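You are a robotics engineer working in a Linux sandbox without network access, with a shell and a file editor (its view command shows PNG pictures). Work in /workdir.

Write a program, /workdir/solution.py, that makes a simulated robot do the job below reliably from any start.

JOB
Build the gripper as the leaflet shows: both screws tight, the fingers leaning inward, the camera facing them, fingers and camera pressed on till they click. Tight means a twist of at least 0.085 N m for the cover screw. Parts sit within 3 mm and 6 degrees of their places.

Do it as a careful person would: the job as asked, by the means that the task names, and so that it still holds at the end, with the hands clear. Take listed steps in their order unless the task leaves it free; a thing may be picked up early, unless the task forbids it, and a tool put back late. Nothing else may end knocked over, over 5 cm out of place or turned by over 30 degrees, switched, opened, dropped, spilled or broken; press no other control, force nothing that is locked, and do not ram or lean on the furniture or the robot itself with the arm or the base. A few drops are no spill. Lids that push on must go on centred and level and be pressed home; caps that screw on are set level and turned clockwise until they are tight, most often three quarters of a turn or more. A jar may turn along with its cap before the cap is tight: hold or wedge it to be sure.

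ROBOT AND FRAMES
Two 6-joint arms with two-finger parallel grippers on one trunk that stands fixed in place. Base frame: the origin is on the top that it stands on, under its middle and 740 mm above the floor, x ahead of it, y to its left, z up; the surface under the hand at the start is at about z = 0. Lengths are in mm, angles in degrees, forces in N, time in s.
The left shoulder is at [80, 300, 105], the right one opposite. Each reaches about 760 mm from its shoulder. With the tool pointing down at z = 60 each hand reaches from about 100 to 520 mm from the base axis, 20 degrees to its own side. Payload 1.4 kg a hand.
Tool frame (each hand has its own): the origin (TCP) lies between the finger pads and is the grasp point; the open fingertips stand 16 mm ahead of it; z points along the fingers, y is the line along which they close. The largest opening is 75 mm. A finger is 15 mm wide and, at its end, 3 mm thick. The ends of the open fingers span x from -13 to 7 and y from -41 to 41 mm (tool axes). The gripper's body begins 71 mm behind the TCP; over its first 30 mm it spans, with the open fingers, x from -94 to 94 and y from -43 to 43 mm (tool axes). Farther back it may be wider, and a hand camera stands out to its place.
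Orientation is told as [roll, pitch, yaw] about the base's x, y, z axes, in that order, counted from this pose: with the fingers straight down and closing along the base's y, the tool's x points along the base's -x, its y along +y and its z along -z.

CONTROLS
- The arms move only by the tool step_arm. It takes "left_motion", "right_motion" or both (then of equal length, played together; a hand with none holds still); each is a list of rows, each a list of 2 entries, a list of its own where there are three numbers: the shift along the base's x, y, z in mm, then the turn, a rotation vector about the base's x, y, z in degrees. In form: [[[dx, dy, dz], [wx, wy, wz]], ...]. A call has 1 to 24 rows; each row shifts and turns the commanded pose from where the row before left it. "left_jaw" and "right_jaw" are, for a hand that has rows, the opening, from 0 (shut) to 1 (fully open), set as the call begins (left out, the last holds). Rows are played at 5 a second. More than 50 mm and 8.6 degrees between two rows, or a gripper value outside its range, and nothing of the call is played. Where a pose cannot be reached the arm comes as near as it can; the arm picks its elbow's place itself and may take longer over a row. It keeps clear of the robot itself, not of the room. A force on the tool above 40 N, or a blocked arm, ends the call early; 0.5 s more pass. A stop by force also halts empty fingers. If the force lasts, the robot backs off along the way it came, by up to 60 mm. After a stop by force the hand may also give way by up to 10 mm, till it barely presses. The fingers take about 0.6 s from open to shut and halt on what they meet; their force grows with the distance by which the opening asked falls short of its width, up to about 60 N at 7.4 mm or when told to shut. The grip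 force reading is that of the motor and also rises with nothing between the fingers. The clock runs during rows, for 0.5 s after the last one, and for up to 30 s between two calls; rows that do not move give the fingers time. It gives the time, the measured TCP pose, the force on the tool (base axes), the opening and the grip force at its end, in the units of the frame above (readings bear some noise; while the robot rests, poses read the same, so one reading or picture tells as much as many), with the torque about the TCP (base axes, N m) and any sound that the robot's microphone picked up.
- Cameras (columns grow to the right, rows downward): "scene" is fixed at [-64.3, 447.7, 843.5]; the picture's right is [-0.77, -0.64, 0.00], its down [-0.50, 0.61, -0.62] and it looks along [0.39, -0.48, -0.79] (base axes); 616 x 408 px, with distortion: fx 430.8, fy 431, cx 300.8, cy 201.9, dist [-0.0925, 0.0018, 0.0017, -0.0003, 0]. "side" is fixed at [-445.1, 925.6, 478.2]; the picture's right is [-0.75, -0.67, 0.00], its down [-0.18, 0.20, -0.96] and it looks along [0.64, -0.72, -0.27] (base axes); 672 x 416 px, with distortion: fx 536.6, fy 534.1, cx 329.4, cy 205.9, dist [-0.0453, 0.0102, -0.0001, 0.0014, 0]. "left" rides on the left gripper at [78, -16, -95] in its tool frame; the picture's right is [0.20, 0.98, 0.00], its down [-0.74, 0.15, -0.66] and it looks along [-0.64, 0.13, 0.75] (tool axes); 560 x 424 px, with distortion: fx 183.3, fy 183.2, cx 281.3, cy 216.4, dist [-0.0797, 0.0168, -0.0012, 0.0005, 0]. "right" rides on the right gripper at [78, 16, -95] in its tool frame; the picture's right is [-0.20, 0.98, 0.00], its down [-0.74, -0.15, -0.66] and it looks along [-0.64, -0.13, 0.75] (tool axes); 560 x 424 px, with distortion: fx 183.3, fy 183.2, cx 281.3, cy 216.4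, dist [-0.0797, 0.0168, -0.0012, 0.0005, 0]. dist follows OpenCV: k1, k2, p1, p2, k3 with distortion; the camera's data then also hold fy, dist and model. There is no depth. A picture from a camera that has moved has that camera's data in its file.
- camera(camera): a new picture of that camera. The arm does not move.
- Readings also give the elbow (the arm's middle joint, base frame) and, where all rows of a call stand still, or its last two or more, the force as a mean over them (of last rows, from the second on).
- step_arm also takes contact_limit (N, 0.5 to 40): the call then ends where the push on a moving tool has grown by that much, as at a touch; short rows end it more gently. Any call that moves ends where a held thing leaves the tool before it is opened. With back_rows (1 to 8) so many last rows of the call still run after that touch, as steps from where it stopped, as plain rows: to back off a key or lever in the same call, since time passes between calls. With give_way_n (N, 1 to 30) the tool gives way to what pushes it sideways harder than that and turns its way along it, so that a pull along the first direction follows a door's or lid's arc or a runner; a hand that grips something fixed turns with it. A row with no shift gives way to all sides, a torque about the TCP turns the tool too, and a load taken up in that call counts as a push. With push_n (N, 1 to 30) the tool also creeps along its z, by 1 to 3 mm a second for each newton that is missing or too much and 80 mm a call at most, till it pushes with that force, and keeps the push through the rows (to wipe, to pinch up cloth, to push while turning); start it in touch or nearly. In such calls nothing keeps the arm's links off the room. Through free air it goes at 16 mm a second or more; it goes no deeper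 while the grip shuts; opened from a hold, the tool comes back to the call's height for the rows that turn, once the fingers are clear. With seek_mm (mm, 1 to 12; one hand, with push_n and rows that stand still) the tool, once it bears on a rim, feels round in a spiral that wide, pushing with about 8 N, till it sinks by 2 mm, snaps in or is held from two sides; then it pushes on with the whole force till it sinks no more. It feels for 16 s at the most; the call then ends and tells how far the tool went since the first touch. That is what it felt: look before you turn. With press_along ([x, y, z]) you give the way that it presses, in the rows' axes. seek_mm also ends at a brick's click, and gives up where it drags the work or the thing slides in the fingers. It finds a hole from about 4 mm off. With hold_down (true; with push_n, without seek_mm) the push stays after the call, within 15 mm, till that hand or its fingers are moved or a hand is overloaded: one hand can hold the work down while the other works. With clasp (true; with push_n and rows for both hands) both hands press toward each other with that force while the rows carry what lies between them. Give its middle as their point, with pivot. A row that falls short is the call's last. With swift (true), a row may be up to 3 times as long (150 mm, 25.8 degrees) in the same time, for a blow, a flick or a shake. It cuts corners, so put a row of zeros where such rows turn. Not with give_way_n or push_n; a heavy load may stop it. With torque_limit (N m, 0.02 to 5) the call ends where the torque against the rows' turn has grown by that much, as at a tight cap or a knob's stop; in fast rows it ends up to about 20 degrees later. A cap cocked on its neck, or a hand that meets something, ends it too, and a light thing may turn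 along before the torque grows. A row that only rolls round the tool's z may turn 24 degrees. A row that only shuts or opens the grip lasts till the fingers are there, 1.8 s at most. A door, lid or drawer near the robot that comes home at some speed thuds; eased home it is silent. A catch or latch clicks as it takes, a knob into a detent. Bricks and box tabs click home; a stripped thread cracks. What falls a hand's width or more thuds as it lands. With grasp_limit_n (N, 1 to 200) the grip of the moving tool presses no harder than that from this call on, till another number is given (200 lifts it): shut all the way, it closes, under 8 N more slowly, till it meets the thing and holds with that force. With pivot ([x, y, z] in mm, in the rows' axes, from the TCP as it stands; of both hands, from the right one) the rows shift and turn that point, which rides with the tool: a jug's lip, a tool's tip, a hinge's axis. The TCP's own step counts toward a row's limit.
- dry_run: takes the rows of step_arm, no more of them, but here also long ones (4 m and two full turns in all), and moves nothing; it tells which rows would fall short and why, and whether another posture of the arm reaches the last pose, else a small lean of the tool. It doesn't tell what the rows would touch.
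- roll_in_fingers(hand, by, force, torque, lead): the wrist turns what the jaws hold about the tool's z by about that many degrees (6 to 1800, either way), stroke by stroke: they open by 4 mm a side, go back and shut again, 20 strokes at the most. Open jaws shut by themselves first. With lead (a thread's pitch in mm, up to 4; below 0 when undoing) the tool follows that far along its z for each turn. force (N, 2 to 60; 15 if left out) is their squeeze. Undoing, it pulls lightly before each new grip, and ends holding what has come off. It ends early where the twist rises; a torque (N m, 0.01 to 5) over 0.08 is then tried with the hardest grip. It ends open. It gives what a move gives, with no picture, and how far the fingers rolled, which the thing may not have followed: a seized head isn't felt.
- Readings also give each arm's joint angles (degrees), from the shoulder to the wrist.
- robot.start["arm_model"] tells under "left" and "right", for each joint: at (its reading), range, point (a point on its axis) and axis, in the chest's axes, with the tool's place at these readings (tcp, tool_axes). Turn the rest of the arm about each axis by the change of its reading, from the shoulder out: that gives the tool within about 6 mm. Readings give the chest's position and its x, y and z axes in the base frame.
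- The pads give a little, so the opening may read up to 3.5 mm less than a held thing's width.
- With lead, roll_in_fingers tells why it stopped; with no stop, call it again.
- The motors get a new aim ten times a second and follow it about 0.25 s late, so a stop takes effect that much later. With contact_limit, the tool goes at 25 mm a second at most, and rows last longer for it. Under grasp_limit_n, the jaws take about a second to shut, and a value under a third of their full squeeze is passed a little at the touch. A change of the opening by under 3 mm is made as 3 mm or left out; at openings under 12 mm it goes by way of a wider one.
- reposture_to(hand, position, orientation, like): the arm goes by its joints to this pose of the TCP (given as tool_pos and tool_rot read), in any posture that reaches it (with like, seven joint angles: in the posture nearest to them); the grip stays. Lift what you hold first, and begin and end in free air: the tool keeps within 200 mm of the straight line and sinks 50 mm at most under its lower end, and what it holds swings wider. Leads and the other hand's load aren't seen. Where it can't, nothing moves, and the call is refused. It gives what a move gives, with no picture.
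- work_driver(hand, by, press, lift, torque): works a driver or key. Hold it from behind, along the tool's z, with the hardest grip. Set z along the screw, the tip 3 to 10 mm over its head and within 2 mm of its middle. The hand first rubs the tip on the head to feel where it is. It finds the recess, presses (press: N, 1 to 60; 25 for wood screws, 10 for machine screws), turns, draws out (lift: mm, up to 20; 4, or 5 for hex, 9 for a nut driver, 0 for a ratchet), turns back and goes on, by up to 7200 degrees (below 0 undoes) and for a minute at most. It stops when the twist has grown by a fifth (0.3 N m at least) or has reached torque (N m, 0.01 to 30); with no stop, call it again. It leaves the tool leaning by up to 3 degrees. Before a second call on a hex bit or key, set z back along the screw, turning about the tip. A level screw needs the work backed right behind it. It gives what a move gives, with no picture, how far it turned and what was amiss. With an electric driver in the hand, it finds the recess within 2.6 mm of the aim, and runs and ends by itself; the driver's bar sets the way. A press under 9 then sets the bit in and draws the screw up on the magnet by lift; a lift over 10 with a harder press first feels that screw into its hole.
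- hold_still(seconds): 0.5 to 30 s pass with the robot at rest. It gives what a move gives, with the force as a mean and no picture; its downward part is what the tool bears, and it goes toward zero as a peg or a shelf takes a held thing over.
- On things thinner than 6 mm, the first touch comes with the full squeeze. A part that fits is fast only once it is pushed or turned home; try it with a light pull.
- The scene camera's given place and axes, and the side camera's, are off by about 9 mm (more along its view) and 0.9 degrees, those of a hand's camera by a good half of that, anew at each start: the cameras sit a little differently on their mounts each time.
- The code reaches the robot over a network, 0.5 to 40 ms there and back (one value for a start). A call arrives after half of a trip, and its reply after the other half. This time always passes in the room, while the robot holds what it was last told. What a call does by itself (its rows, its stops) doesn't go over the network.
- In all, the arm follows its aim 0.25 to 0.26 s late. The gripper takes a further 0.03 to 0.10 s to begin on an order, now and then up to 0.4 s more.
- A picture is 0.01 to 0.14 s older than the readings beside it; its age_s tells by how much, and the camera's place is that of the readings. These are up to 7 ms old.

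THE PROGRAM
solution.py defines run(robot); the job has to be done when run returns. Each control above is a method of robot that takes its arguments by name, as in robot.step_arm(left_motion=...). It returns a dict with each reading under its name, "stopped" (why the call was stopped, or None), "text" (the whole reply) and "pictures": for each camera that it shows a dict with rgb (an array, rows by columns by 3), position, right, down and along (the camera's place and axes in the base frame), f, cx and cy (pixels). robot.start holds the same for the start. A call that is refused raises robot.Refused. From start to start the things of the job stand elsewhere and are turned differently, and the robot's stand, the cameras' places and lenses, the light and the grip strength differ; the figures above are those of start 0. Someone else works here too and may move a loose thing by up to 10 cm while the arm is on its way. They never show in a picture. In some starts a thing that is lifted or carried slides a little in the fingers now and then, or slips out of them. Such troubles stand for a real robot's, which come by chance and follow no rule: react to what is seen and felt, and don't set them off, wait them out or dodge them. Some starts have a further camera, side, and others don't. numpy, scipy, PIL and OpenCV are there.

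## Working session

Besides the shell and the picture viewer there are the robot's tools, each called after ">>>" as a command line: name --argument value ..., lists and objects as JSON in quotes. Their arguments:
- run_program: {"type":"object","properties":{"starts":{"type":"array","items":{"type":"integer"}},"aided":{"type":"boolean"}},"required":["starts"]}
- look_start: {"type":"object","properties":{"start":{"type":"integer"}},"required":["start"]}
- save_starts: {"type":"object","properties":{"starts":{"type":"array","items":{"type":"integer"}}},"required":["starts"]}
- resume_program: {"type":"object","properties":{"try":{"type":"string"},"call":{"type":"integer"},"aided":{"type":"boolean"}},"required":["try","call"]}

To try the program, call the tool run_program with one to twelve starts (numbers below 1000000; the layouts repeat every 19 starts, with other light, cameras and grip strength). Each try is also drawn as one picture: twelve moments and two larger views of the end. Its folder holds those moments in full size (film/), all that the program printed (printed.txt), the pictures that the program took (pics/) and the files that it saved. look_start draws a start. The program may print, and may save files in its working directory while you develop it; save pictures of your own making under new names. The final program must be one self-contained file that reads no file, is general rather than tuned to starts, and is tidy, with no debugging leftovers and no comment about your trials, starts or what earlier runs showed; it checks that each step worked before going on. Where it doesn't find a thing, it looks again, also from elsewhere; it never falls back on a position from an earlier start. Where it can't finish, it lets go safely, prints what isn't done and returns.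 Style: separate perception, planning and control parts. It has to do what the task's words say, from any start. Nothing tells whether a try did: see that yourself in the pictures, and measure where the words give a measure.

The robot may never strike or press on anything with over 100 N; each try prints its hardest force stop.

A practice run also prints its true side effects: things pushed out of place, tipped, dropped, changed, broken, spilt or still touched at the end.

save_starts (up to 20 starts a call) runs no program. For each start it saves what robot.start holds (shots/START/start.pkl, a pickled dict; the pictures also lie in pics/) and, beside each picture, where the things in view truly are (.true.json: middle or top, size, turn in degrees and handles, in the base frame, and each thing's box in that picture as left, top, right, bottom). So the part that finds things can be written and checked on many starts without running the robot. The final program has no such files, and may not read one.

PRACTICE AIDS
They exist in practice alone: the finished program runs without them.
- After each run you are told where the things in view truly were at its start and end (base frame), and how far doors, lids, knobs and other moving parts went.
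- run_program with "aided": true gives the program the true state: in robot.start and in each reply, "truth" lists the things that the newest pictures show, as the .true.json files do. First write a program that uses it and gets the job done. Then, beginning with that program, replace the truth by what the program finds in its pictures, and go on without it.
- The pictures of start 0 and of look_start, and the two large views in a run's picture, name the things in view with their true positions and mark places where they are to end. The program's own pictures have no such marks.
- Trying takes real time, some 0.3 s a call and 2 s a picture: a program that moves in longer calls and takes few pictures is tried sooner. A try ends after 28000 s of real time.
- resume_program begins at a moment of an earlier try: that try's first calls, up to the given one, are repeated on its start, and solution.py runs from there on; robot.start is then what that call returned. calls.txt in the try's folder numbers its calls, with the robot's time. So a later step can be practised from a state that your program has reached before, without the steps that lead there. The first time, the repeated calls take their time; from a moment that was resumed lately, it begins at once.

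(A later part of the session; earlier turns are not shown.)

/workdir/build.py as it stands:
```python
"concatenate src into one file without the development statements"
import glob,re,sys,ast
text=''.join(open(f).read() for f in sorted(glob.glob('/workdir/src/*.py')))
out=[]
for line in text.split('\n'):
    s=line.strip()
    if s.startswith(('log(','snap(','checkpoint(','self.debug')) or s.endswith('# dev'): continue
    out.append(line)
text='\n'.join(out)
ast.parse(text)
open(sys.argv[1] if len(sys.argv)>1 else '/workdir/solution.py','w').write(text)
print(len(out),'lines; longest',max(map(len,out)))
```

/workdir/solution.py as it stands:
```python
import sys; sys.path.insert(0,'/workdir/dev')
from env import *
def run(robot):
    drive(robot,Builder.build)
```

```bash
cd /workdir; cat src/g_scene.py src/h_clutter.py
```

```text
# ----------------------------------------------------------------------------
# Perception: finding and following the things on the table
# ----------------------------------------------------------------------------

CELL = 3.0
TABLE = np.stack(np.meshgrid(np.arange(-150, 720, CELL), np.arange(-620, 620, CELL), indexing="ij"), -1)


def colour_share(pictures, colour, height, masking=()):
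    """For each cell of the table at that height, the share of the views that see that colour there, past the masking things."""
    votes, total = 0, 0.05
    for picture in pictures:
        points = apply(picture.view, np.dstack([TABLE, np.broadcast_to(height, TABLE.shape[:2])])).astype(np.float32)
        pixels, distance = picture.project(points).astype(np.float32), norm(points, axis=2)
        weight = cv2.remap(picture.clear() * (1 - picture.silhouettes(masking, 1)), pixels, None, cv2.INTER_NEAREST)
        weight = weight * (points[..., 2] > 30) * ramp((inv(picture.view)[2, 3] - height) / distance, 0.25, 0.6)
        weight *= np.minimum(1, (280 / distance) ** 2)
        found, wood = (cv2.remap(picture.colour(c), pixels, None, cv2.INTER_LINEAR) for c in (colour, WOOD))
        votes = votes + weight * found
        total = total + weight * (0.2 + 0.8 * np.minimum(found + wood, 1))
    return (votes / total).astype(np.float32)


def blurred(cells, radius):
    return cv2.GaussianBlur(cells, (0, 0), max(radius / CELL, 0.5))


def turns_of(kind, step):
    return np.arange(0, kind.period, step) if kind.period else [0.0]


@dataclass
class Sighting:
    """A pose that a thing may have, how well the pictures agree with it, how much of them it explains, and whether no other does."""
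    pose: np.ndarray
    merit: float
    evidence: float
    clear: bool = True


AIM_DOUBT = spread(0.5, 0.5, 0.5, 0.3, 0.3, 0.3)


class Scene:
    """What is known of the table, and the ways of learning more from pictures."""

    def __init__(self, start):
        self.belief = Belief(start)
        self.pictures = []

    def all(self, kind):
        return [thing for thing in self.belief.things if thing.kind is kind]

    @property
    def housing(self):
        return self.all(HOUSING)[0]

    def occluders(self, picture, but=None):
        found = picture.own_hand()
        for thing in self.belief.things:
            if thing is not but:
                found.append((thing.kind.shape, self.belief.seen(thing, picture)[0]))
        return found

    def bared(self, eye, points, but=None):
        """Which of the points no thing on the table hides from there."""
        bare = np.ones(len(points), bool)
        for thing in self.belief.things:
            if thing is not but and not thing.hand:
                into = inv(thing.pose)
                bare &= ~thing.kind.shape.hides(apply(into, eye), apply(into, points), 2)
        return bare

    def see_own_hand(self, picture):
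        """Learns how the camera sits on the hand from the fingers that it shows."""
        predict = partial(self.belief.seen_hand, picture.hand)
        expected, slope = predict()
        jaws = Shape.joined([(jaw, shift([0, side * picture.openings[picture.hand] / 2, 0]))
                             for side, jaw in JAWS.items()]).finish(1.5)
        doubt = slope @ self.belief.cov @ slope.T
        starts = [shift([0, 0, depth * np.sqrt(doubt[0, 0] / 25)]) @ expected for depth in (0, -8, 8)]
        fits = [fit_shape(picture, jaws, expected, doubt, [(PALM, start)], start) for start in starts]
        fit = max(filter(None, fits), key=lambda fit: fit.agreement, default=None)
        if fit and fit.agreement > 0.6:
            self.belief.absorb(predict, fit.pose, fit.information, fit.pull)
        self.belief.aim(picture)
        return fit

    def follow(self, thing, picture, start=None):
        """Takes in what a picture tells of a thing, if it shows it about where it should be."""
        self.belief.moved(picture.hand, picture.postures[picture.hand])
        self.belief.aim(picture)
        if thing.hand:
            start = self.notice_slide(thing, picture)
        predict = partial(self.belief.seen, thing, picture)
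        expected, slope = predict()
        fit = fit_shape(picture, thing.kind.shape, expected, slope @ self.belief.cov @ slope.T,
                        self.occluders(picture, thing), start)
        if not fit or fit.quality < 0.95 or (fit.bare < 0.3 and not thing.fitted):
            return None
        if self.belief.surprise(predict, fit.pose, fit.information) > 6:
            return None
        self.belief.absorb(predict, fit.pose, fit.information, fit.pull)
        self.belief.aim(picture)
        return fit

    def seeds(self, kind, pictures, floor, ground=0.0):
        """Places that have this kind's colour and about its size, and around which there is floor."""
        size = kind.shape.high - kind.shape.low
        radius, merit = np.sqrt(size[0] * size[1]) / 2, 0
        masking = [thing for thing in self.belief.things if not thing.hand and kind is not HOUSING
                   and (kind.colour == PALE or thing.kind.colour != PALE)]
        for height in (8, size[2]) if kind is POST else (min(0.6 * size[2], 15) if radius < 25 else 4,):
            share = colour_share(pictures, kind.colour, ground + height, masking)
            merit = np.maximum(merit, blurred(share, 0.55 * radius) - blurred(share, 1.2 * radius + 6))
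        merit *= ramp(blurred(floor, radius + 10), 0.1, 0.3)
        peaks = (merit == cv2.dilate(merit, np.ones((7, 7)))) & (merit > 0.07)
        return TABLE[peaks][np.argsort(-merit[peaks])]

    def views_of(self, point, colour, pictures, count=3):
        """The pictures that show that colour at that point best, from different sides."""
        choices = []
        for picture in pictures:
            seen = apply(picture.view, point)
            pixel = picture.project(seen)
            if picture.shows(seen, 12):
                around = pixel + np.mgrid[-4:5, -4:5].reshape(2, -1).T
                shown = sample(picture.clear(), around).mean() * min(1, 0.1 + 8 * sample(picture.colour(colour), around).mean())
                toward = unit(inv(picture.view)[:3, 3] - point)
                choices.append([shown * ramp(toward[2], 0.2, 0.5) / norm(seen), toward, picture])
        chosen = []
        while len(chosen) < count and choices:
            merit, toward, picture = choices.pop(int(np.argmax([choice[0] for choice in choices])))
            if merit < 1 / 900:
                break
            chosen.append(picture)
            for choice in choices:
                choice[0] *= 0.6 + 0.4 * ramp(norm(choice[1] - toward), 0, 0.6)
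        return chosen

    def guesses(self, kind, poses, reach, views, others):
        """Each of the poses slid over the table to where it suits the views best, the best first."""
        step = max(1.2, reach / 8)
        steps = np.arange(-int(reach / step), int(reach / step) + 1) * step
        grid = np.stack(np.meshgrid(steps, steps, indexing="ij"), -1)
        found = []
        for pose in poses:
            total = 0
            for picture in views:
                outline = Outline(picture, kind.shape, picture.view @ pose, others[picture], most=120)
                moved = np.tensordot(grid, [outline.flow(pose[k, :3]) for k in (0, 1)], 1)
                gap = max(1.3, step * picture.focal[0] / norm(outline.pose[:3, 3]))
                score = outline.colour_score(moved, gap) + (outline.edge_score(moved) if step < 2 else 0)
                total = total + (score + cv2.dilate(score, np.ones((3, 3)))) / 2
            best = np.unravel_index(total.argmax(), total.shape)
            found.append((total[best] / len(views), shift([*grid[best], 0]) @ pose))
        return sorted(found, key=lambda guess: -guess[0])

    def judge(self, kind, pose, views, others, doubts):
        """Fits a guess to all the views, once for each doubt; gives its merit, its weight of evidence and its new pose."""
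        for sigmas in doubts:
            doubt = level_spread(kind, pose, *sigmas)
            fits = {view: fit_shape(view, kind.shape, view.view @ pose, doubt, others[view]) for view in views}
            fits = {view: fit for view, fit in fits.items() if fit}
            information, pull = np.linalg.inv(doubt), np.zeros(6)
            for view, fit in fits.items():
                trust = np.linalg.inv(np.eye(6) / max(fit.merit * fit.bare, 1e-3) + fit.information @ AIM_DOUBT)
                information = information + trust @ fit.information
                pull = pull + trust @ (fit.pull + fit.information @ as_step(inv(view.view @ pose) @ fit.pose))
            pose = pose @ nudge(np.linalg.solve(information, pull))
        merit = sum(fit.merit * fit.bare for fit in fits.values()) / (sum(fit.bare for fit in fits.values()) + 0.3)
        return Sighting(pose, merit, merit * sum(fit.agreement * fit.length for fit in fits.values()) ** 0.4)

    def identify(self, kind, place, pictures, rests, doubts, count=3):
        """The likeliest pose of such a thing, lying in one of the rests near that place."""
        shape, large = kind.shape, kind.shape.radius > 60
        views = self.views_of(place + min(shape.middle[2], 14) * EZ, kind.colour, pictures, count)
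        if not views:
            return Sighting(shift(place), 0, 0)
        others = {picture: self.occluders(picture) for picture in views}
        step = 7.5 if large or kind is PINION else 15
        poses = [upright(*place, turn) @ kind.lying(up) for up in rests
                 for turn in (turns_of(kind, step) if abs(up[2]) > 0.99 else range(0, 360, 15))]
        for reach in (30, 30, 10) if large else (30, 8) if kind is POST else (4 + 0.25 * shape.radius,):
            guesses = self.guesses(kind, poses, reach, views, others)
            poses = [pose for _, pose in guesses[:4 + 4 * len(rests)]]
        chosen = []
        for score, pose in guesses:
            if len(chosen) < 2 + len(rests) and score > max(0.08, 0.6 * guesses[0][0]) and all(
                    kind.unlike(pose, other) > 20 for other in chosen):
                chosen.append(pose)
        found = [self.judge(kind, pose, views, others, doubts) for pose in chosen]
        self.found = found  # dev
        best, *rivals = sorted(found, key=lambda sighting: -sighting.evidence) or [Sighting(shift(place), 0, 0)]
        best.clear = not any(rival.evidence > 0.8 * best.evidence and kind.unlike(rival.pose, best.pose) > 20 for rival in rivals)
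        return best

    def housing_fit(self, view, place):
        """The housing as one picture shows it near that place, however far the arm may err."""
        poses = [upright(*place, 0, turn) for turn in turns_of(HOUSING, 7.5)]
        guesses = self.guesses(HOUSING, poses, 30, [view], {view: view.own_hand()})[:3]
        for aside, (_, pose) in itertools.product([(0, 0), *disc(36, sides=6)], guesses):
            start = view.view @ shift([*aside, 0]) @ pose
            fit = fit_shape(view, HOUSING.shape, start, spread(9, 9, 8, 3, 3, 4), view.own_hand())
            if fit and fit.agreement > 0.78 and fit.score > 0.5:
                return fit
        return None

    def locate_housing(self, hand):
        """Finds the housing in one hand's pictures, which also tells how that arm errs."""
        pictures = [picture for picture in self.pictures if picture.hand == hand]
        seeds = self.seeds(HOUSING, pictures, colour_share(pictures, WOOD, 0))[:3]
        for seed in [known.pose[:2, 3] for known in self.all(HOUSING)] + list(seeds):
            fits = [(view, self.housing_fit(view, seed)) for view in self.views_of(np.array([*seed, 30]), PALE, pictures, 4)]
            fits = sorted(((view, fit) for view, fit in fits if fit), key=lambda entry: -entry[1].score * entry[1].bare)
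            log("housing", hand, [(fit.agreement, fit.score) for _, fit in fits])
            if fits and not self.all(HOUSING):
                pose = inv(fits[0][0].view) @ fits[0][1].pose
                self.belief.add(HOUSING, upright(*pose[:2, 3], 0, yaw_of(pose)), spread(30, 30, 0.05, 0.02, 0.02, 5))
            if any(self.follow(self.housing, view, fit.pose) for view, fit in fits):
                for picture in sorted(pictures, key=lambda picture: norm(apply(picture.view, self.housing.pose[:3, 3]))):
                    self.follow(self.housing, picture)
                for picture in self.pictures:
                    self.belief.aim(picture)
                return True
        return False

    def boxes(self, but=None):
        return Boxes([(thing.pose, *corners) for thing in self.belief.things
                      if not thing.hand and thing is not but for corners in thing.kind.boxes])

    def taken(self, point, margin=3, but=None):
        """Whether a point lies in a known thing on the table."""
        return self.boxes(but).gap(np.array([[*point, margin]]))[0] < 0

    def ground(self, places, bearers):
        """The height of what a thing would lie on at each of the places, if those kinds can bear it."""
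        height = np.zeros(places.shape[:-1])
        for thing in self.belief.things:
            if thing.kind in bearers and not thing.hand and thing.standing:
                local = (places - thing.pose[:2, 3]) @ thing.pose[:2, :2]
                for low, high in thing.kind.boxes:
                    over = ((local > low[:2]) & (local < high[:2])).all(-1) & (np.prod((high - low)[:2]) > 410)
                    height = np.where(over, np.maximum(height, thing.pose[2, 3] + high[2]), height)
        return height

    def search(self, kind):
        """Adds the things of this kind that stand on the table or on the housing's plate; gives the places of faint ones."""
        floor = colour_share(self.pictures, WOOD, 0)
        if kind is SCREW:
            floor[norm(TABLE - self.housing.pose[:2, 3], axis=2) < 100] = 1
        seeds = self.seeds(kind, self.pictures, floor)
        places = [place for place in np.c_[seeds, np.minimum(self.ground(seeds, [HOUSING]), 8)] if not self.taken(place + 3 * EZ, 0)]
        doubt = (4, 4, 1, 0.3, 0.3, 4) if kind.shape.radius > 60 else (1.5, 1.5, 1, 0.3, 0.3, 6)
        found = [self.identify(kind, place, self.pictures, [EZ], [doubt]) for place in places[:40 if kind is SCREW else 8]]
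        self.debug = [(round(s.merit, 2), s.pose[:2, 3].round().tolist()) for s in found]
        for sighting in sorted(found, key=lambda sighting: -sighting.merit):
            pose = upright(*sighting.pose[:2, 3], 8 * (sighting.pose[2, 3] > 4), yaw_of(sighting.pose))
            if sighting.merit > (0.12 if kind is PINION else 0.2) and len(self.all(kind)) < kind.count and not self.taken(
                    apply(pose, kind.boxes[0].mean(0)), 0):
                thing = self.belief.add(kind, pose, spread(3, 3, 0.1, 0.1, 0.1, 5))
                thing.clear = sighting.clear
                for picture in self.views_of(apply(pose, kind.boxes[0].mean(0)), kind.colour, self.pictures, 4):
                    self.follow(thing, picture)
        return [sighting.pose[:3, 3] for sighting in sorted(found, key=lambda sighting: -sighting.merit)
                if sighting.merit > 0.12 and not self.taken(apply(sighting.pose, kind.centre), 5)]

    def bearers(self, kind):
        return [HOUSING] + [other for other in (HOLDER, COVER, RACK) if other is not kind]

    def suspects(self, kind, pictures, possible):
        """Where a thing of this kind may lie in any way, the likeliest first, among the possible places."""
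        ground = self.ground(TABLE, self.bearers(kind))
        seeds = self.seeds(kind, pictures, np.maximum(colour_share(pictures, WOOD, 0), ground > 0), ground)
        places = [place for place in np.c_[seeds, self.ground(seeds, self.bearers(kind))]
                  if not self.taken(place + 3 * EZ, 0) and possible(place)]
        doubts = [(3, 3, 3, 10, 10, 8), (1.5, 1.5, 1.5, 5, 5, 4)]
        found = [self.identify(kind, place, pictures, kind.rests, doubts) for place in places[:20 if kind is SCREW else 7]]
        self.debug = [(round(s.merit, 2), s.pose[:3, 3].round().tolist()) for s in sorted(found, key=lambda s: -s.merit)[:4]]
        least = {BLACK: 0.27, DARK: 0.18, PALE: 0.2}.get(kind.colour, 0.04)
        return sorted((sighting for sighting in found if sighting.merit > least), key=lambda sighting: -sighting.merit)

    def recognise(self, kind, pose, pictures):
        """How a thing lies that is thought to have about that pose, by pictures from close by."""
        place = apply(pose, kind.shape.middle)[:2]
        grounds = np.unique(self.ground(place + np.vstack([[0, 0], disc(12, sides=6)]), self.bearers(kind)).round())
        doubts = [(3, 3, 3, 10, 10, 8), (1.5, 1.5, 1.5, 5, 5, 4), (0.7, 0.7, 0.7, 1.5, 1.5, 1.5)]
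        best = self.judge(kind, pose, pictures, {picture: self.occluders(picture) for picture in pictures}, doubts)
        for rests in (kind.rests, directions(30)):
            found = [self.identify(kind, np.r_[place, ground], pictures, rests, doubts, len(pictures)) for ground in grounds]
            best = max(best, *found, key=lambda sighting: sighting.evidence)
            if not 0.1 < best.merit < 0.35:
                break
        return best

    def reconsider(self, thing, pictures):
        """Replaces a thing's pose by what pictures from close by show, if they show such a thing."""
        for picture in pictures:
            self.belief.aim(picture)
        self.belief.things.remove(thing)
        sighting = self.recognise(thing.kind, thing.pose, pictures)
        self.belief.things.append(thing)
        log("recognised", thing.kind.name, sighting.merit, sighting.clear, sighting.pose[2, :3], apply(sighting.pose, thing.kind.shape.middle))
        if sighting.merit < (0.22 if thing.kind is PINION else 0.3):
            return False
        pose = sighting.pose @ thing.kind.alignment(sighting.pose, np.eye(4))
        self.belief.reset(thing, pose, level_spread(thing.kind, pose, 2, 2, 2, 3, 3, 3))
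        thing.clear = True
        for picture in pictures:
            self.follow(thing, picture)
        return True

    def notice_slide(self, thing, picture):
        """Gives up what is known of how a held thing sits in the fingers, if it has plainly slid."""
        expected, slope = self.belief.seen(thing, picture)
        doubt, others = slope @ self.belief.cov @ slope.T, self.occluders(picture, thing)
        into = adjoint(inv(thing.pose) @ shift([0, 0, 8]))
        slide = into @ spread(4, 0.3, 4, 2, 10, 4) @ into.T
        stayed = fit_shape(picture, thing.kind.shape, expected, doubt, others)
        if stayed and stayed.quality < 1.25:
            starts = [expected @ nudge(into @ [0, 0, 0, 0, turn, 0]) for turn in (0, 12, -12)]
            slid = [fit_shape(picture, thing.kind.shape, expected, doubt + slide, others, start) for start in starts]
            slid = max(filter(None, slid), key=lambda fit: fit.quality, default=stayed)
            if slid.quality > max(stayed.quality + 0.15, 1.08):
                log("SLID", stayed.quality, slid.quality, as_step(thing.pose @ inv(expected) @ slid.pose @ inv(thing.pose)))
                self.belief.loosen(thing, slide)
                return slid.pose
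        return None

    def find_post(self, pictures):
        """The post stands in the holder, on the side of the key with the red handle."""
        def redness(pose):
            top = apply(pose, [62, 0, 100])
            views = self.views_of(top, RED, pictures)
            return sum(sample(view.colour(RED), view.project(apply(view.view, [top])))[0] for view in views)

        holder = self.all(HOLDER)[0].pose
        holder = max((holder, holder @ upright(0, 0, 0, 180)), key=redness)
        self.belief.add(KEY, holder @ shift([62, 0, 4]), spread(2, 2, 1, 1, 1, 5))
        post = self.belief.add(POST, holder @ shift([15, 0, 4.3]), spread(2, 2, 0.3, 0.5, 0.5, 2))
        for picture in self.views_of(apply(post.pose, [0, 0, 60]), PALE, pictures):
            self.follow(post, picture)


class Clutter:
    """Whatever else stands about: the space through which no picture has shown the table."""
    STEP, TOP = 10.0, 340.0
    CORNER = np.array([-250.0, -750.0, 0.0])
    SIZE = (110, 151, 50)

    def __init__(self, scene):
        cells = self.CORNER + self.STEP * np.stack(np.indices(self.SIZE), -1)
        ground = cells[:, :, 0]
        beside = scene.boxes().gap(np.dstack([ground, np.full(ground.shape[:2], 30)])) < 0
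        low = cells[:, :, :25].astype(np.float32)
        free = sum(self.seen_through(scene, picture, low, beside) for picture in scene.pictures) > 0.5
        height = np.where(free.any(2), self.STEP * free.argmax(2), self.TOP)
        for chain in scene.belief.chains.values():
            swept = norm(ground - chain.foot, axis=2) < 380
            height[swept] = np.minimum(height[swept], 130)
        height = ndimage.grey_opening(height, 2)
        height = np.minimum(height, self.leaning(scene, ground, height))
        self.height = np.where(ground[..., 0] > 350, ndimage.grey_closing(height, (1, 11)), height)
        self.distance = self.STEP * ndimage.distance_transform_edt(cells[..., 2] >= self.height[..., None])

    @staticmethod
    def seen_through(scene, picture, cells, beside):
        """Which cells the picture shows against the table; beside known things, against those too."""
        known = picture.silhouettes(scene.belief.things, 3)
        masks = np.dstack([picture.colour(WOOD), np.maximum(picture.colour(WOOD), cv2.dilate(known, np.ones((3, 3))))])
        masks = cv2.erode((cv2.blur(masks * picture.clear()[..., None], (3, 3)) > 0.5).astype(np.uint8), np.ones((3, 3)))
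        points = apply(picture.view, cells)
        seen = sample(masks, picture.project(points))
        downward = inv(picture.view)[2, 3] - cells[..., 2] > 0.2 * norm(points, axis=-1)
        return np.where(beside[..., None], seen[..., 1], seen[..., 0]) * picture.shows(points) * downward

    def leaning(self, scene, ground, height):
        """How high the leaflet can be, as it leans away from the robot; what is not pale may be upright."""
        pale = sample(colour_share(scene.pictures, PALE, 10), (ground[..., 1::-1] - TABLE[0, 0, ::-1]) / CELL)
        pale = ndimage.uniform_filter(pale, (3, 7))
        limit = np.full(height.shape, self.TOP)
        for row in range(1, len(limit) - 2):
            foot = (height[row - 1] < 20) & (pale[row + 2] > 0.5) & (ground[row, :, 0] > 350)
            limit[row] = np.where(foot, 2 * self.STEP, np.minimum(limit[row - 1] + 1.9 * self.STEP, self.TOP))
        return ndimage.maximum_filter(limit * (height >= 20), (1, 3))

    def gap(self, balls):
        places = (balls[..., :3].reshape(-1, 3) - self.CORNER) / self.STEP
        distance = ndimage.map_coordinates(self.distance, places.T, order=1, mode="nearest")
        return distance.reshape(balls.shape[:-1]) - balls[..., 3] - self.STEP
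```

```bash
cd /workdir; cat src/i_plan.py
```

```text
SPARE = 9.0


@dataclass(eq=False)
class Grip:
    """A way to take a part where it has that width, between flat or else round sides.

    The base is a frame on the part, with y along the closing jaws. The pads cover a band from it up to bite,
    with their middle over it or lip beside it. Only a firm grip serves to fit the part.
    The jaws come down wider than the part by spare, and may stop narrower by slack.
    """
    base: np.ndarray
    width: float
    bite: float
    flat: bool = True
    lip: float = 0.0
    firm: bool = True
    spare: float = SPARE
    slack: float = 4.0

    @property
    def opening(self):
        return self.width + self.spare

    def fits(self, opening):
        """Whether jaws that have stopped at that opening can be holding the part."""
        return self.width - self.slack < opening < self.width + 2

    def pose(self, pitch):
        """The tool's pose in the part's axes."""
        axes = tool_axes(0, pitch)
        pad = PAD @ axes.T
        lowest = pad[:, 2].min()
        middle = pad[pad[:, 2] < lowest + self.bite].mean(0) + self.lip * axes[:, 0]
        return self.base @ frame(axes, [*-middle[:2], -lowest])


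def across(low, bite, y=None, x=None, at=(0, 0), **options):
    """The grips that close along a standing part's y or x, given its width that way."""
    return [Grip(upright(*at, low, yaw), width, bite, **options) for yaw, width in ((0, y), (180, y), (90, x), (-90, x)) if width]


def around(low, bite, width, step=30, lips=(0,)):
    return [Grip(upright(0, 0, low, yaw), width, bite, False, lip) for yaw in range(15, 375, step) for lip in lips]


def pinches(kind, up):
    """The grips for a part that lies in any way."""
    grips = []
    for point, axis, width, *spare in PINCHES[kind]:
        ways = [axis] if axis is not None else [unit(np.cross(EZ, up))] if abs(up[2]) < 0.99 else ring(unit(disc(2, sides=12)[:6]), 0)
        for way, sign, lip in itertools.product(ways, (1, -1), (0, 3, -3)):
            depth = min(np.dot(point, up) - (kind.shape.hull @ up).min() - 1.6 - abs(way @ up) * (width / 2 + 7), 6)
            if abs(way @ up) < 0.5 and depth > -1:
                x, y = unit(np.cross(sign * way, up)), sign * way
                base = frame(np.c_[x, y, np.cross(x, y)], point) @ shift([0, 0, -depth])
                grips.append(Grip(base, width, depth + 5, axis is not None, lip, kind in (SCREW, POST) and not way[2], *spare))
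    return grips


def grabs(kind, up):
    """Grips from all sides, however the part may turn in the jaws as they shut."""
    grips, lying = [], kind.lying(up)
    points, centre = apply(lying, kind.shape.point), apply(lying, kind.centre)
    depth = min(centre[2] - 1.6, 4)
    for yaw in range(0, 360, 15):
        base = upright(*centre[:2], centre[2] - depth, yaw)
        x, y, _ = apply(inv(base), points).T
        y = y[np.abs(x) < 14]
        if len(y) and np.ptp(y) < 62:
            base = inv(lying) @ base @ shift([0, (y.min() + y.max()) / 2, 0])
            grips.append(Grip(base, np.ptp(y), depth + 5, firm=False, slack=np.ptp(y) - 2.5))
    return grips


PAD = np.array([[x, 0, z] for z in np.linspace(15.5, -11, 54)
                for x in np.arange(JAW_FRONT, np.interp(-z, -JAW_PROFILE[:, 0], JAW_PROFILE[:, 1]), -0.5)])
PITCHES = (-42, -35, -28, -20, -10, -4, 2, 10, 20, 30, 38, 45, 52)
GRIPS = {MOTOR: across(16, 11, 24.2, 40), PINION: around(1.6, 7.4, 27.4), RACK: across(13, 13, 12, 10),
         COVER: around(6, 9, 21.9), SCREW: around(12.8, 5, 9.9, 15, (0, 3, -3)),
         FINGER: across(4, 14, 22.1) + across(48.5, 11, 10, 6, at=(-19, 0), firm=False),
         TIP: across(7, 14, 18, 14) + across(14, 7, 18, 14, firm=False), POST: across(48, 18, 8, 14),
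         CAMERA: across(12, 20, x=42) + across(14, 14, y=32, at=(0, -4))}
PINCHES = {MOTOR: [((0, 0, 16), EY, 24.2), ((0, 0, 16), EX, 40), ((0, 0, 36), EX, 6.1), ((0, 0, 36), EY, 6.1)],
           PINION: [((0, 0, 4.5), None, 27.4), ((0, 0, 4.5), EZ, 8.9)],
           RACK: [((0, 0, 20), EX, 10), ((0, 0, 20), EY, 12), ((0, -7.75, 5), EY, 31.5), ((-23, -19, 5), EX, 62),
                  ((-35, -19, 5), EZ, 9.9), ((-35, -17, 5), EY, 13.5)],
           COVER: [((0, 0, 10), None, 21.9), ((35, 0, 2), EY, 63), ((-35, 0, 2), EY, 63)],
           SCREW: [((0, 0, 15), None, 9.9), ((0, 0, 9), EZ, 18)],
           FINGER: [((0, 0, 10), EY, 22.1), ((0, 0, 10), EX, 20), ((-19, 0, 57), EY, 10, 18), ((-19, 0, 57), EX, 6, 18)],
           TIP: [((0, 0, 13), EX, 14), ((0, 0, 13), EY, 18), ((0, 0, 11.5), EZ, 23)],
           POST: [((0, 0, z), axis, width) for z in (17, 42, 68) for axis, width in ((EX, 14), (EY, 8))],
           CAMERA: [((0, 0, 19), EX, 42), ((0, -4, 20), EY, 32), ((0, 0, 17), EZ, 34)]}


@dataclass(eq=False)
class Hold:
    """Which hand takes a part, and the tool's pose in the part's axes."""
    hand: str
    grip: Grip
    pose: np.ndarray
    liking: float


def holds_of(grips):
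    return [Hold(hand, grip, grip.pose(pitch), (1 - abs(pitch - 12) / 80) * (1 - abs(grip.lip) / 15) * (1 if grip.firm else 0.8))
            for grip, pitch, hand in itertools.product(grips, PITCHES, HANDS)]


def approach(kind, up):
    """From how far above its hold a part is first looked at."""
    return max(np.ptp(kind.shape.hull @ up) - GRIPS[kind][0].base[2, 3] * (up[2] > 0.99) + 12, 30)


def uprightness(kind, up):
    """One for a standing part, less for one that a single turn would stand up, still less for any other."""
    if kind.apart(up, EZ) < 8:
        return 1.0
    one_turn = kind.apart(up, EZ) < 110 and any(abs(grip.base[2, 1]) < 0.5 for grip in pinches(kind, up))
    return 0.4 if one_turn else 0.16


class Room:
    """All that one arm must keep clear of just now."""

    def __init__(self, scene, clutter, hand, postures, ignore=()):
        belief, other = scene.belief, HANDS[hand == "left"]
        self.arm, self.clutter, self.lens = belief.arm(hand), clutter, belief.mounts[hand][:3, 3]
        standing = [thing for thing in belief.things if not thing.hand and thing not in ignore]
        boxes = [(thing.pose, *corners) for thing in standing for corners in thing.kind.boxes]
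        boxes += [(np.eye(4), *box(3000, 3000, -200, 0)), (np.eye(4), *box(130, 90, 0, 700, (-25, 0))),
                  (belief.arm(other).pose(postures[other]), [-105, -65, -230], [110, 65, 25])]
        boxes += [(shift(belief.arm(side).foot), *box(98, width, 0, top)) for side in HANDS for width, top in ((236, 56), (150, 74))]
        self.boxes = Boxes(boxes)
        self.other = [belief.arm(other).foot, *belief.arm(other).links(postures[other])[1][0, 1:4]]
        self.load = [part_balls(thing.kind, thing.pose) for thing in belief.things if thing.hand == hand]

    def gap(self, postures, opening, loaded=False):
        """For each posture, how far the arm keeps from everything."""
        tools, points, _ = self.arm.links(postures)
        hand = carried(tools, np.vstack([hand_balls(opening, self.lens)] + self.load * loaded))
        forearm = np.stack([points[:, 2] + (points[:, 3] - points[:, 2]) * t for t in (0.4, 0.6, 0.8, 1)] + [points[:, 4]], 1)
        balls = np.concatenate([hand, np.pad(forearm, ((0, 0), (0, 0), (0, 1)), constant_values=48)], 1)
        gap = self.boxes.gap(balls).min(1)
        if self.clutter:
            gap = np.minimum(gap, self.clutter.gap(balls).min(1) + 5)
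        links = [(hand, self.arm.foot[None], points[:, 1], 54), (hand, points[:, 1], points[:, 2], 42)]
        links += [(balls, a[None], b[None], 62) for a, b in zip(self.other, self.other[1:])]
        return np.minimum.reduce([gap] + [gap_to_segment(*link).min(1) - radius for *link, radius in links])

    def ease(self, tools, opening, rise):
        """For each pose of the tool, how easily the hand comes down to it from rise above; below zero it cannot."""
        _, first, same = np.unique(tools.round(2).reshape(-1, 16) + 0.0, axis=0, return_index=True, return_inverse=True)
        ease, tools = np.ones(len(first)), tools[first]
        for height in (rise, 0, 8, rise / 2):
            alive = np.flatnonzero(ease > 0)
            postures, spare = self.arm.solve(shift([0, 0, height]) @ tools[alive])
            good, gap = spare > 2.5, np.full(len(spare), -1.0)
            if good.any():
                gap[good] = self.gap(postures[good], opening)
            worth = np.where(gap > -0.6, np.minimum(0.25 + gap / 3, 1) * np.minimum(0.2 + spare / 12, 1), -1)
            ease[alive] = np.minimum(ease[alive], worth)
        return ease[same.ravel()]

    def free(self, a, b, opening, margin):
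        """Whether the way between two postures is clear; near its ends it may be as tight as they are."""
        postures = np.linspace(a, b, int(np.abs(a - b).max() / 1.5) + 2)
        gap = self.gap(postures, opening, True)
        places = self.arm.links(postures)[0][:, :3, 3]
        needed = [gap[k] - 1 + 0.15 * norm(places - places[k], axis=1) for k in (0, -1)]
        return (gap > np.minimum(margin, np.minimum(*needed))).all()

    def lowest(self, posture):
        balls = carried(self.arm.links(posture)[0], np.vstack([JAW_BALLS] + self.load))
        return (balls[..., 2] - balls[..., 3]).min()

    def raised(self, posture, by):
        """A posture that holds the hand higher, or as nearly so as the joints allow."""
        goal, room = self.arm.solve(shift([0, 0, by]) @ self.arm.pose(posture), posture)
        if room[0] > 2:
            return goal[0]
        return np.clip(posture - np.array([0, 0.12, 0.07, 0, 0, 0]) * by, self.arm.low + 2, self.arm.high - 2)

    def path(self, start, goal, opening):
        """Postures that lead from start to goal, or None."""
        heights = sorted(itertools.product((0, 25, 60, 100, 150), repeat=2), key=sum)
        near = np.abs(goal - start).max() < 12
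        for margin, floor in ((22, 0 if near else 70), (10, 0)):
            sides = []
            for end in (start, goal):
                tops = {by: self.raised(end, by) if by else end for by in (0, 25, 60, 100, 150)}
                sides.append({by: top for by, top in tops.items() if self.lowest(top) > floor and (
                    not by or self.gap(top, opening, True)[0] > margin and self.free(end, top, opening, margin))})
            ways = [(sides[0][a], sides[1][b]) for a, b in heights if a in sides[0] and b in sides[1]]
            for first, last in ways:
                if self.free(first, last, opening, margin):
                    return [first, last, goal]
            for (first, last), lifted in itertools.product(ways[::-1][:3], (HIGH, HIGHER, FAR)):
                over = [np.r_[end[0], lifted, end[5]] for end in (first, last)]
                way = [first, *over, last]
                if self.gap(over, opening, True).min() > margin and all(
                        self.free(a, b, opening, margin) for a, b in zip(way, way[1:])):
                    return way + [goal]
        return self.detour([[[end, top] for top in side.values()] for end, side in zip((start, goal), sides)], opening, margin)

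    def detour(self, trees, opening, margin):
        """Grows two sets of ways by random steps until one of each can be joined."""
        chance = np.random.default_rng(0)
        for turn in range(600 if all(trees) else 0):
            own, far = trees[turn % 2], trees[1 - turn % 2]
            target = np.clip(far[0][0] + chance.normal(size=6) * [40, 40, 40, 40, 15, 60], self.arm.low + 3, self.arm.high - 3)
            way = min(own, key=lambda way: norm(way[-1] - target))
            step = way[-1] + 20 * unit(target - way[-1])
            if self.gap(step, opening, True)[0] > margin and self.free(way[-1], step, opening, margin):
                own.append(way + [step])
                other = min(far, key=lambda way: norm(way[-1] - step))
                if self.free(step, other[-1], opening, margin):
                    return self.shortened((own[-1] + other[::-1])[::1 - 2 * (turn % 2)], opening, margin)
        return None

    def shortened(self, way, opening, margin):
        """The same way without the postures that it can do without."""
        kept = [1]
        while kept[-1] < len(way) - 2:
            kept.append(next(k for k in range(len(way) - 2, kept[-1], -1)
                             if k == kept[-1] + 1 or self.free(way[kept[-1]], way[k], opening, margin)))
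        return [way[k] for k in kept] + way[-1:]


HIGHER, HIGH, FAR = [-7.7, 98.2, 81.5, 90], [7.9, 82.6, 79.5, 90], [16.9, 69.6, 75.5, 90]
PARKED = np.array([-15, *HIGHER, 0])
SURVEY = np.array([[turn, *bends, twist] for bends, turn, twist in (
    (HIGH, 5, 0), (FAR, 20, -85), (FAR, 25, 100), (HIGH, 50, 50), (HIGH, 50, -40), (HIGHER, 35, 112),
    (HIGHER, 30, 0), (HIGHER, -10, -100), (HIGHER, -10, 60), (HIGHER, -30, 0))])
CLOSE_BY = np.array([[45, 0, 25], [35, 0, 48], [20, 0, 80], [10, 0, 125]])
VIEW_OPENING = 20
FROM_AFAR = np.array([[35, 0, 110], [35, 0, 150]])
SECOND_SURVEY = np.array([[turn, *FAR, twist] for turn, twist in itertools.product((25, 42, 60), (-60, 0, 60))])


@dataclass
class Move:
    """A thing is taken from its source in a hold, to the wanted place of that number or else to a spot."""
    merit: float
    thing: Thing = None
    source: np.ndarray = None
    hold: Hold = None
    place: int = None
    spot: np.ndarray = None

    @property
    def up(self):
        return self.source[2, :3]

    def or_better(self, merits, thing, holds, spots):
        """This move, or a better one from a table of merits by spots and holds."""
        where, how = np.unravel_index(merits.argmax(), merits.shape)
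        return Move(merits.max(), thing, thing.pose, holds[how], spot=spots[where]) if merits.max() > self.merit else self


class Planner:
    """Chooses holds and ways for carrying a part from where it stands to where it is wanted."""
    STROKE_STEP = 7.5

    def __init__(self, scene, postures):
        self.scene, self.postures, self.clutter = scene, postures, None
        self.attempts = []

    def room(self, hand):
        return Room(self.scene, self.clutter, hand, self.postures)

    def free_room(self, hand, ignore=()):
        """The room that the arm has once the other stands aside."""
        return Room(self.scene, self.clutter, hand, dict.fromkeys(HANDS, PARKED), ignore)

    def merits(self, thing, holds, poses, rise, wanted=True):
        """How well each of the wanted holds can take or leave the thing at each pose; below zero it cannot."""
        merits, groups, poses = np.full((len(poses), len(holds)), -1.0), {}, np.array(poses)
        part = Boxes([(np.eye(4), *corners) for corners in thing.kind.boxes])
        for k in np.flatnonzero(np.broadcast_to(wanted, len(holds))):
            groups.setdefault((holds[k].hand, holds[k].grip.width, holds[k].grip.opening), []).append(k)
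        for (hand, width, opening), columns in groups.items():
            room, held = self.free_room(hand, [thing]), np.array([holds[k].pose for k in columns])
            tools = poses[:, None] @ held
            fit = (tools[..., 2, 2] < -0.2) & (np.abs(tools[..., 2, 1]) < 0.55)
            fit &= part.gap(carried(held, hand_balls(width + SPARE, room.lens))).min(1) > 0
            for up in np.unique(poses[:, 2, :3].round(3) + 0.0, axis=0):
                lifted = np.vstack([shift(up * height) @ held for height in (0, 5, 12, 25)])
                clear = part.gap(carried(lifted, hand_balls(opening, room.lens))).min(1).reshape(4, -1).min(0) > 0.5
                fit[norm(poses[:, 2, :3] - up, axis=1) < 0.002] &= clear
            block = np.full(fit.shape, -1.0)
            block[fit] = room.ease(tools[fit], opening, rise)
            merits[:, columns] = block
        return merits

    def likings(self, holds):
        """How much each hold is liked: less if it resembles one that has been tried for this seat."""
        likings, axes = np.array([hold.liking for hold in holds]), np.array([hold.pose[:3, :3] for hold in holds])
        for tried in self.attempts:
            unlike = Rotation.from_matrix(tried.pose[:3, :3].T @ axes).magnitude()
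            likings *= np.where([hold.hand == tried.hand for hold in holds], 0.5 + 0.5 * ramp(unlike, 0, 0.7), 1)
        return likings

    def spots(self, thing):
        """Free places on the table to set a thing down, those that both hands reach well first."""
        places = np.array(list(itertools.product(range(150, 480, 40), range(-360, 361, 40), [30])), float)
        here = self.scene.belief.located(thing, self.postures)[0][:3, 3]
        balls = np.c_[places, np.full(len(places), thing.kind.shape.radius)]
        gap = np.minimum(self.scene.boxes(thing).gap(balls), self.clutter.gap(balls))
        cost = norm(places[:, :2] - [260, 0], axis=1) + 0.3 * norm(places - here, axis=1) - 3 * np.minimum(gap, 60)
        return [places[k, :2] for k in np.argsort(cost) if gap[k] > 15]

    @staticmethod
    def layings(kind, spot, up):
        """The poses, all round, in which a part lies that way on a spot of the table."""
        return [upright(*spot, 0, yaw) @ kind.lying(up) for yaw in range(0, 360, 30)]

    def resting_place(self, move):
        """A pose on the table in which a held thing can be left as it was taken."""
        kind = move.thing.kind
        for spot in self.spots(move.thing)[::2]:
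            poses = self.layings(kind, spot, move.up)
            merits = self.merits(move.thing, [move.hold], poses, approach(kind, move.up))
            if merits.max() > 0.15:
                return poses[merits.argmax()]
        return move.source

    def takings(self, thing, holds):
        return self.likings(holds) * self.merits(thing, holds, [thing.pose], approach(thing.kind, thing.up))[0]

    def choose(self, things, places, rise):
        """The best way to bring one of the things toward one of the places: straight there, or to a spot for a new hold."""
        best, options = Move(0.0), []
        for thing in things:
            holds = holds_of(GRIPS[thing.kind] if thing.standing else pinches(thing.kind, thing.up))
            if holds:
                take = self.takings(thing, holds)
                leave = self.likings(holds) * self.merits(thing, holds, places, rise, [hold.grip.firm for hold in holds])
                merits = np.minimum(take, leave)
                where, how = np.unravel_index(merits.argmax(), merits.shape)
                if merits.max() > best.merit:
                    best = Move(merits.max(), thing, thing.pose, holds[how], place=where)
                options.append((thing, holds, take, leave.max(0)))
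        for thing, holds, take, leave in options:
            if not thing.standing:
                best, leave = self.turn_over(best, thing, holds, take, leave)
            best = self.regrasp(best, thing, holds, take, leave)
        for thing in things:
            best = best if best.thing else self.shunt(best, thing)
        return best

    def regrasp(self, best, thing, holds, take, leave):
        """A better move, if there is one, that leaves a thing where a hold that leads on can take it."""
        up = EZ if thing.standing else thing.up
        for spot in self.spots(thing)[::2][:12]:
            if best.merit >= 0.33 * min(take.max(), leave.max()):
                break
            poses = self.layings(thing.kind, spot, up)
            there = self.merits(thing, holds, poses, approach(thing.kind, up), (take > 0) | (leave > 0))
            best = best.or_better(0.4 * np.minimum(np.minimum(take, there), (there * np.maximum(leave, 0)).max(1, keepdims=True)),
                                  thing, holds, poses)
        return best

    def turn_over(self, best, thing, holds, take, leave):
        """A better move, if there is one, that lets a fallen thing topple more nearly upright; and what each hold is worth for that."""
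        kind, now = thing.kind, uprightness(thing.kind, thing.up)
        closings = np.array([hold.pose[:3, 1] for hold in holds])
        axes = unit(np.unique(closings.round(2) + 0.0, axis=0))
        ups = np.array([*kind.rests, *(rot(axis * turn) @ thing.up for axis in axes for turn in range(10, 140, 10))])
        ends = kind.toppled(ups)
        sure = np.mean([angle_between(kind.toppled(unit(ups + 0.12 * way)), ends) < 25 for way in directions(8)], 0)
        gains = np.array([uprightness(kind, end) for end in ends])
        gains *= np.where(gains > now, 1, 0.05 * (kind.apart(ends, thing.up) > 25))
        worths = 0.4 * gains * (1 - angle_between(ups, ends) / 100) * sure ** 3
        spots, likings = self.spots(thing)[::3][:4], self.likings(holds)
        for k in np.argsort(-worths, kind="stable"):
            for spot in spots:
                if max(best.merit, 0.3 * leave.max()) >= 0.8 * worths[k] * take.max():
                    break
                poses = self.layings(kind, spot, ups[k])
                there = self.merits(thing, holds, poses, approach(kind, ups[k]), np.abs(closings @ ups[k]) < np.abs(closings @ thing.up) + 0.15)
                best = best.or_better(worths[k] * np.minimum(take, there), thing, holds, poses)
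                leave = np.maximum(leave, worths[k] * likings * there.max(0))
                if there.max() < 0:
                    break
        return best, leave

    def shunt(self, best, thing):
        """A move, if there is any, that gets a thing out of a tight corner."""
        holds = holds_of(grabs(thing.kind, thing.up))
        take = self.takings(thing, holds) if holds else np.zeros(1)
        for spot in self.spots(thing)[::2]:
            if best.merit < 0.5 * take.max() and norm(spot - thing.middle[:2]) > 60:
                poses = self.layings(thing.kind, spot, thing.up)
                there = self.merits(thing, holds, poses, approach(thing.kind, thing.up), take > 0)
                best = best.or_better(np.minimum(take, there), thing, holds, poses)
        return best

    def hiding_places(self, near):
        """Patches of the table to look at for a missing thing, and from how many sides."""
        housing = self.scene.housing.pose
        if near is not None:
            yield ring(disc(90, near[:2]), 10), 4
            yield from ((ring(disc(60, place), 10), 2) for place in disc(220, near[:2], 5))
        yield apply(housing, ring(oblong(110, 50), RIM + 10)), 2
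        for x, y, length, width in ((0, 55, 130, 40), (0, -50, 130, 30), (78, 0, 25, 90), (-78, 0, 25, 90)):
            yield apply(housing, ring(oblong(length, width, 10, (x, y)), 15)), 2
        for holder in self.scene.all(HOLDER):
            for x, y, length, width in ((0, 38, 170, 10), (0, -38, 170, 10), (93, 0, 10, 60), (-93, 0, 10, 60)):
                yield apply(holder.pose, ring(oblong(length, width, 4, (x, y)), 15)), 2
        for x, y in itertools.product((470, 310, 150), range(-400, 401, 160)):
            yield ring(disc(120, (x, y)), 10), 2

    def viewpoints(self, points, targets, but=None):
        """Hands and poses that have the points at one of the targets in the tool's axes: the best, then those from other sides."""
        middle, found = points.mean(0), []
        stands = itertools.product(range(0, 360, 30), (5, 22, 38), targets)
        tools = np.array([frame(tool_axes(yaw, pitch), middle) @ shift(-target) for yaw, pitch, target in stands])
        for hand in HANDS:
            room = self.free_room(hand)
            postures, spare = room.arm.solve(tools)
            for tool in tools[(spare > 3) & (room.gap(postures, VIEW_OPENING) > 12)]:
                eye = apply(tool, room.lens)
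                found.append([self.scene.bared(eye, points, but).mean() / norm(eye - middle), unit(eye - middle), hand, tool])
        while found:
            _, side, hand, tool = found.pop(int(np.argmax([view[0] for view in found])))
            yield hand, tool
            for view in found:
                view[0] *= 0.3 + 0.7 * ramp(norm(view[1] - side), 0, 0.8)

    def stroke(self, screw, place):
        """The hand that can turn a screw farthest in one go, and its poses on the way, clockwise."""
        headings, best = np.arange(360, 0, -self.STROKE_STEP), (None, [])
        for pitch, hand in itertools.product((0, 7, 14), HANDS):
            tools = np.array([place @ Grip(upright(0, 0, 14.4, heading), 9.9, 4).pose(pitch) for heading in headings])
            room = self.free_room(hand, [screw])
            postures, spare = room.arm.solve(tools)
            good = (spare > 4) & (room.gap(postures, 21) > -0.5)
            high = room.arm.solve(shift([0, 0, 25]) @ tools)[1] > 2
            for first in np.flatnonzero(good & high):
                rows = list(itertools.takewhile(lambda k: good[k], np.roll(np.arange(len(good)), -first)[:24]))
                while rows and not high[rows[-1]]:
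                    rows.pop()
                if len(rows) > len(best[1]) + pitch / 4:
                    best = hand, tools[rows]
        return best
```

```bash
cd /workdir; python build.py /tmp/built.py; awk 'length>125 {print FILENAME":"FNR": "length": "$0}' /tmp/built.py | cut -c1-220; grep -n '# dev\|self.debug' src/*.py; grep -n '#' /tmp/built.py | grep -v '# ---'; cat > dev/lint.py <<'E'
import ast,sys,re,collections,builtins
src=open(sys.argv[1]).read(); tree=ast.parse(src)
names=collections.Counter(n.id for n in ast.walk(tree) if isinstance(n,ast.Name) and isinstance(n.ctx,ast.Load))
attrs=collections.Counter(n.attr for n in ast.walk(tree) if isinstance(n,ast.Attribute) and isinstance(n.ctx,ast.Load))
defined=set(dir(builtins))
for n in ast.walk(tree):
    if isinstance(n,(ast.FunctionDef,ast.ClassDef)):
        defined.add(n.name)
        if not names[n.name] and not attrs[n.name] and not n.name.startswith('__'): print('unused def',n.name,n.lineno)
    if isinstance(n,ast.Name) and isinstance(n.ctx,ast.Store): defined.add(n.id)
    if isinstance(n,ast.arg): defined.add(n.arg)
    if isinstance(n,ast.ExceptHandler) and n.name: defined.add(n.name)
    if isinstance(n,(ast.Import,ast.ImportFrom)):
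        for a in n.names:
            k=a.asname or a.name; defined.add(k)
            if not names[k]: print('unused import',k)
    if isinstance(n,ast.Attribute) and isinstance(n.ctx,ast.Store) and not attrs[n.attr]: print('unused attr',n.attr,n.lineno)
for k in names:
    if k not in defined: print('undefined',k)
for n in tree.body:
    if isinstance(n,ast.Assign):
        for t in ast.walk(n):
            if isinstance(t,ast.Name) and isinstance(t.ctx,ast.Store) and not names[t.id]: print('unused global',t.id)
for f in ast.walk(tree):
    if isinstance(f,ast.FunctionDef):
        loads={n.id for n in ast.walk(f) if isinstance(n,ast.Name) and isinstance(n.ctx,ast.Load)}
        for n in ast.walk(f):
            if isinstance(n,ast.Name) and isinstance(n.ctx,ast.Store) and n.id not in loads and n.id!='_': print('unused local',f.name,n.id,n.lineno)
            if isinstance(n,ast.arg) and n.arg not in loads and n.arg not in('self','cls'): print('unused arg',f.name,n.arg)
E
python dev/lint.py /tmp/built.py
```

```text
2579 lines; longest 144
/tmp/built.py:165: 128:         return self.prism(oblong(length, width), -depth, 0, kind="pocket", paint=paint, mute=(0,), pose=frame(rot([180, 0, 0])))
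/tmp/built.py:331: 128:     return shape.prism(oblong(6, 10, at=(-19, 0)), 46.5, 60, kind="boss", paint=DARK).socket(10.3, 12.3, 12.5, DARK).finish(1.2)
/tmp/built.py:335: 129:     return Shape().loft(chamfered(14, 18, 0, 23, 2, radius=2), paint=ORANGE, soft=(1, 2)).socket(6.3, 10.3, 14, ORANGE).finish(1)
/tmp/built.py:439: 131: KEY = Kind("key", Shape().prism(oblong(16, 56), 92, 106, paint=RED).finish(2), RED, 180, [box(20, 60, 88, 108), box(8, 8, 22, 88)])
/tmp/built.py:903: 134:     """Its pose is in the base frame, or in the tool frame while a hand holds it. It is clear if no other pose looks much the same."""
/tmp/built.py:1116: 128:     """For each cell of the table at that height, the share of the views that see that colour there, past the masking things."""
/tmp/built.py:1140: 133:     """A pose that a thing may have, how well the pictures agree with it, how much of them it explains, and whether no other does."""
/tmp/built.py:1234: 128:                 shown = sample(picture.clear(), around).mean() * min(1, 0.1 + 8 * sample(picture.colour(colour), around).mean())
/tmp/built.py:1300: 130:         best.clear = not any(rival.evidence > 0.8 * best.evidence and kind.unlike(rival.pose, best.pose) > 20 for rival in rivals)
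/tmp/built.py:1357: 133:         places = [place for place in np.c_[seeds, np.minimum(self.ground(seeds, [HOUSING]), 8)] if not self.taken(place + 3 * EZ, 0)]
/tmp/built.py:1532: 130:     return [Grip(upright(*at, low, yaw), width, bite, **options) for yaw, width in ((0, y), (180, y), (90, x), (-90, x)) if width]
/tmp/built.py:1543: 134:         ways = [axis] if axis is not None else [unit(np.cross(EZ, up))] if abs(up[2]) < 0.99 else ring(unit(disc(2, sides=12)[:6]), 0)
/tmp/built.py:1549: 127:                 grips.append(Grip(base, width, depth + 5, axis is not None, lip, kind in (SCREW, POST) and not way[2], *spare))
/tmp/built.py:1598: 129:     return [Hold(hand, grip, grip.pose(pitch), (1 - abs(pitch - 12) / 80) * (1 - abs(grip.lip) / 15) * (1 if grip.firm else 0.8))
/tmp/built.py:1625: 133:         boxes += [(shift(belief.arm(side).foot), *box(98, width, 0, top)) for side in HANDS for width, top in ((236, 56), (150, 74))]
/tmp/built.py:1634: 126:         forearm = np.stack([points[:, 2] + (points[:, 3] - points[:, 2]) * t for t in (0.4, 0.6, 0.8, 1)] + [points[:, 4]], 1)
/tmp/built.py:1696: 127:         return self.detour([[[end, top] for top in side.values()] for end, side in zip((start, goal), sides)], opening, margin)
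/tmp/built.py:1703: 127:             target = np.clip(far[0][0] + chance.normal(size=6) * [40, 40, 40, 40, 15, 60], self.arm.low + 3, self.arm.high - 3)
/tmp/built.py:1852: 130:             best = best.or_better(0.4 * np.minimum(np.minimum(take, there), (there * np.maximum(leave, 0)).max(1, keepdims=True)),
/tmp/built.py:1857: 136:         """A better move, if there is one, that lets a fallen thing topple more nearly upright; and what each hold is worth for that."""
/tmp/built.py:1873: 144:                 there = self.merits(thing, holds, poses, approach(kind, ups[k]), np.abs(closings @ ups[k]) < np.abs(closings @ thing.up) + 0.15)
/tmp/built.py:1907: 131:         """Hands and poses that have the points at one of the targets in the tool's axes: the best, then those from other sides."""
/tmp/built.py:1916: 126:                 found.append([self.scene.bared(eye, points, but).mean() / norm(eye - middle), unit(eye - middle), hand, tool])
/tmp/built.py:2129: 130:         """Turns what the jaws hold through these poses; tells up to which one, and the torque (N m) that then held against it."""
/tmp/built.py:2455: 126:             move = self.planner.choose(things, seat.place @ shift([0, 0, seat.drop]) @ turns, seat.ledges[0] - seat.drop + 12)
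src/g_scene.py:195:        self.found = found  # dev
src/g_scene.py:258:        self.debug = [(round(s.merit, 2), s.pose[:2, 3].round().tolist()) for s in found]
src/g_scene.py:281:        self.debug = [(round(s.merit, 2), s.pose[:3, 3].round().tolist()) for s in sorted(found, key=lambda s: -s.merit)[:4]]
src/k_job.py:100:        self.fits = [f and round(f.agreement, 2) for f in fits]  # dev
src/k_job.py:286:            if seat.name in self.done:  # dev
src/k_job.py:287:                continue  # dev
18:# Geometry
121:# Shapes
254:# The parts, and where the leaflet puts them
459:# Planning: the arms, what they may touch, and their paths
614:# Perception: pictures, and shapes laid over them
876:# Perception: where the hands, their cameras and the things truly are
1108:# Perception: finding and following the things on the table
1942:# Control
2156:# The job
unused def run 2569
unused global STILL
```

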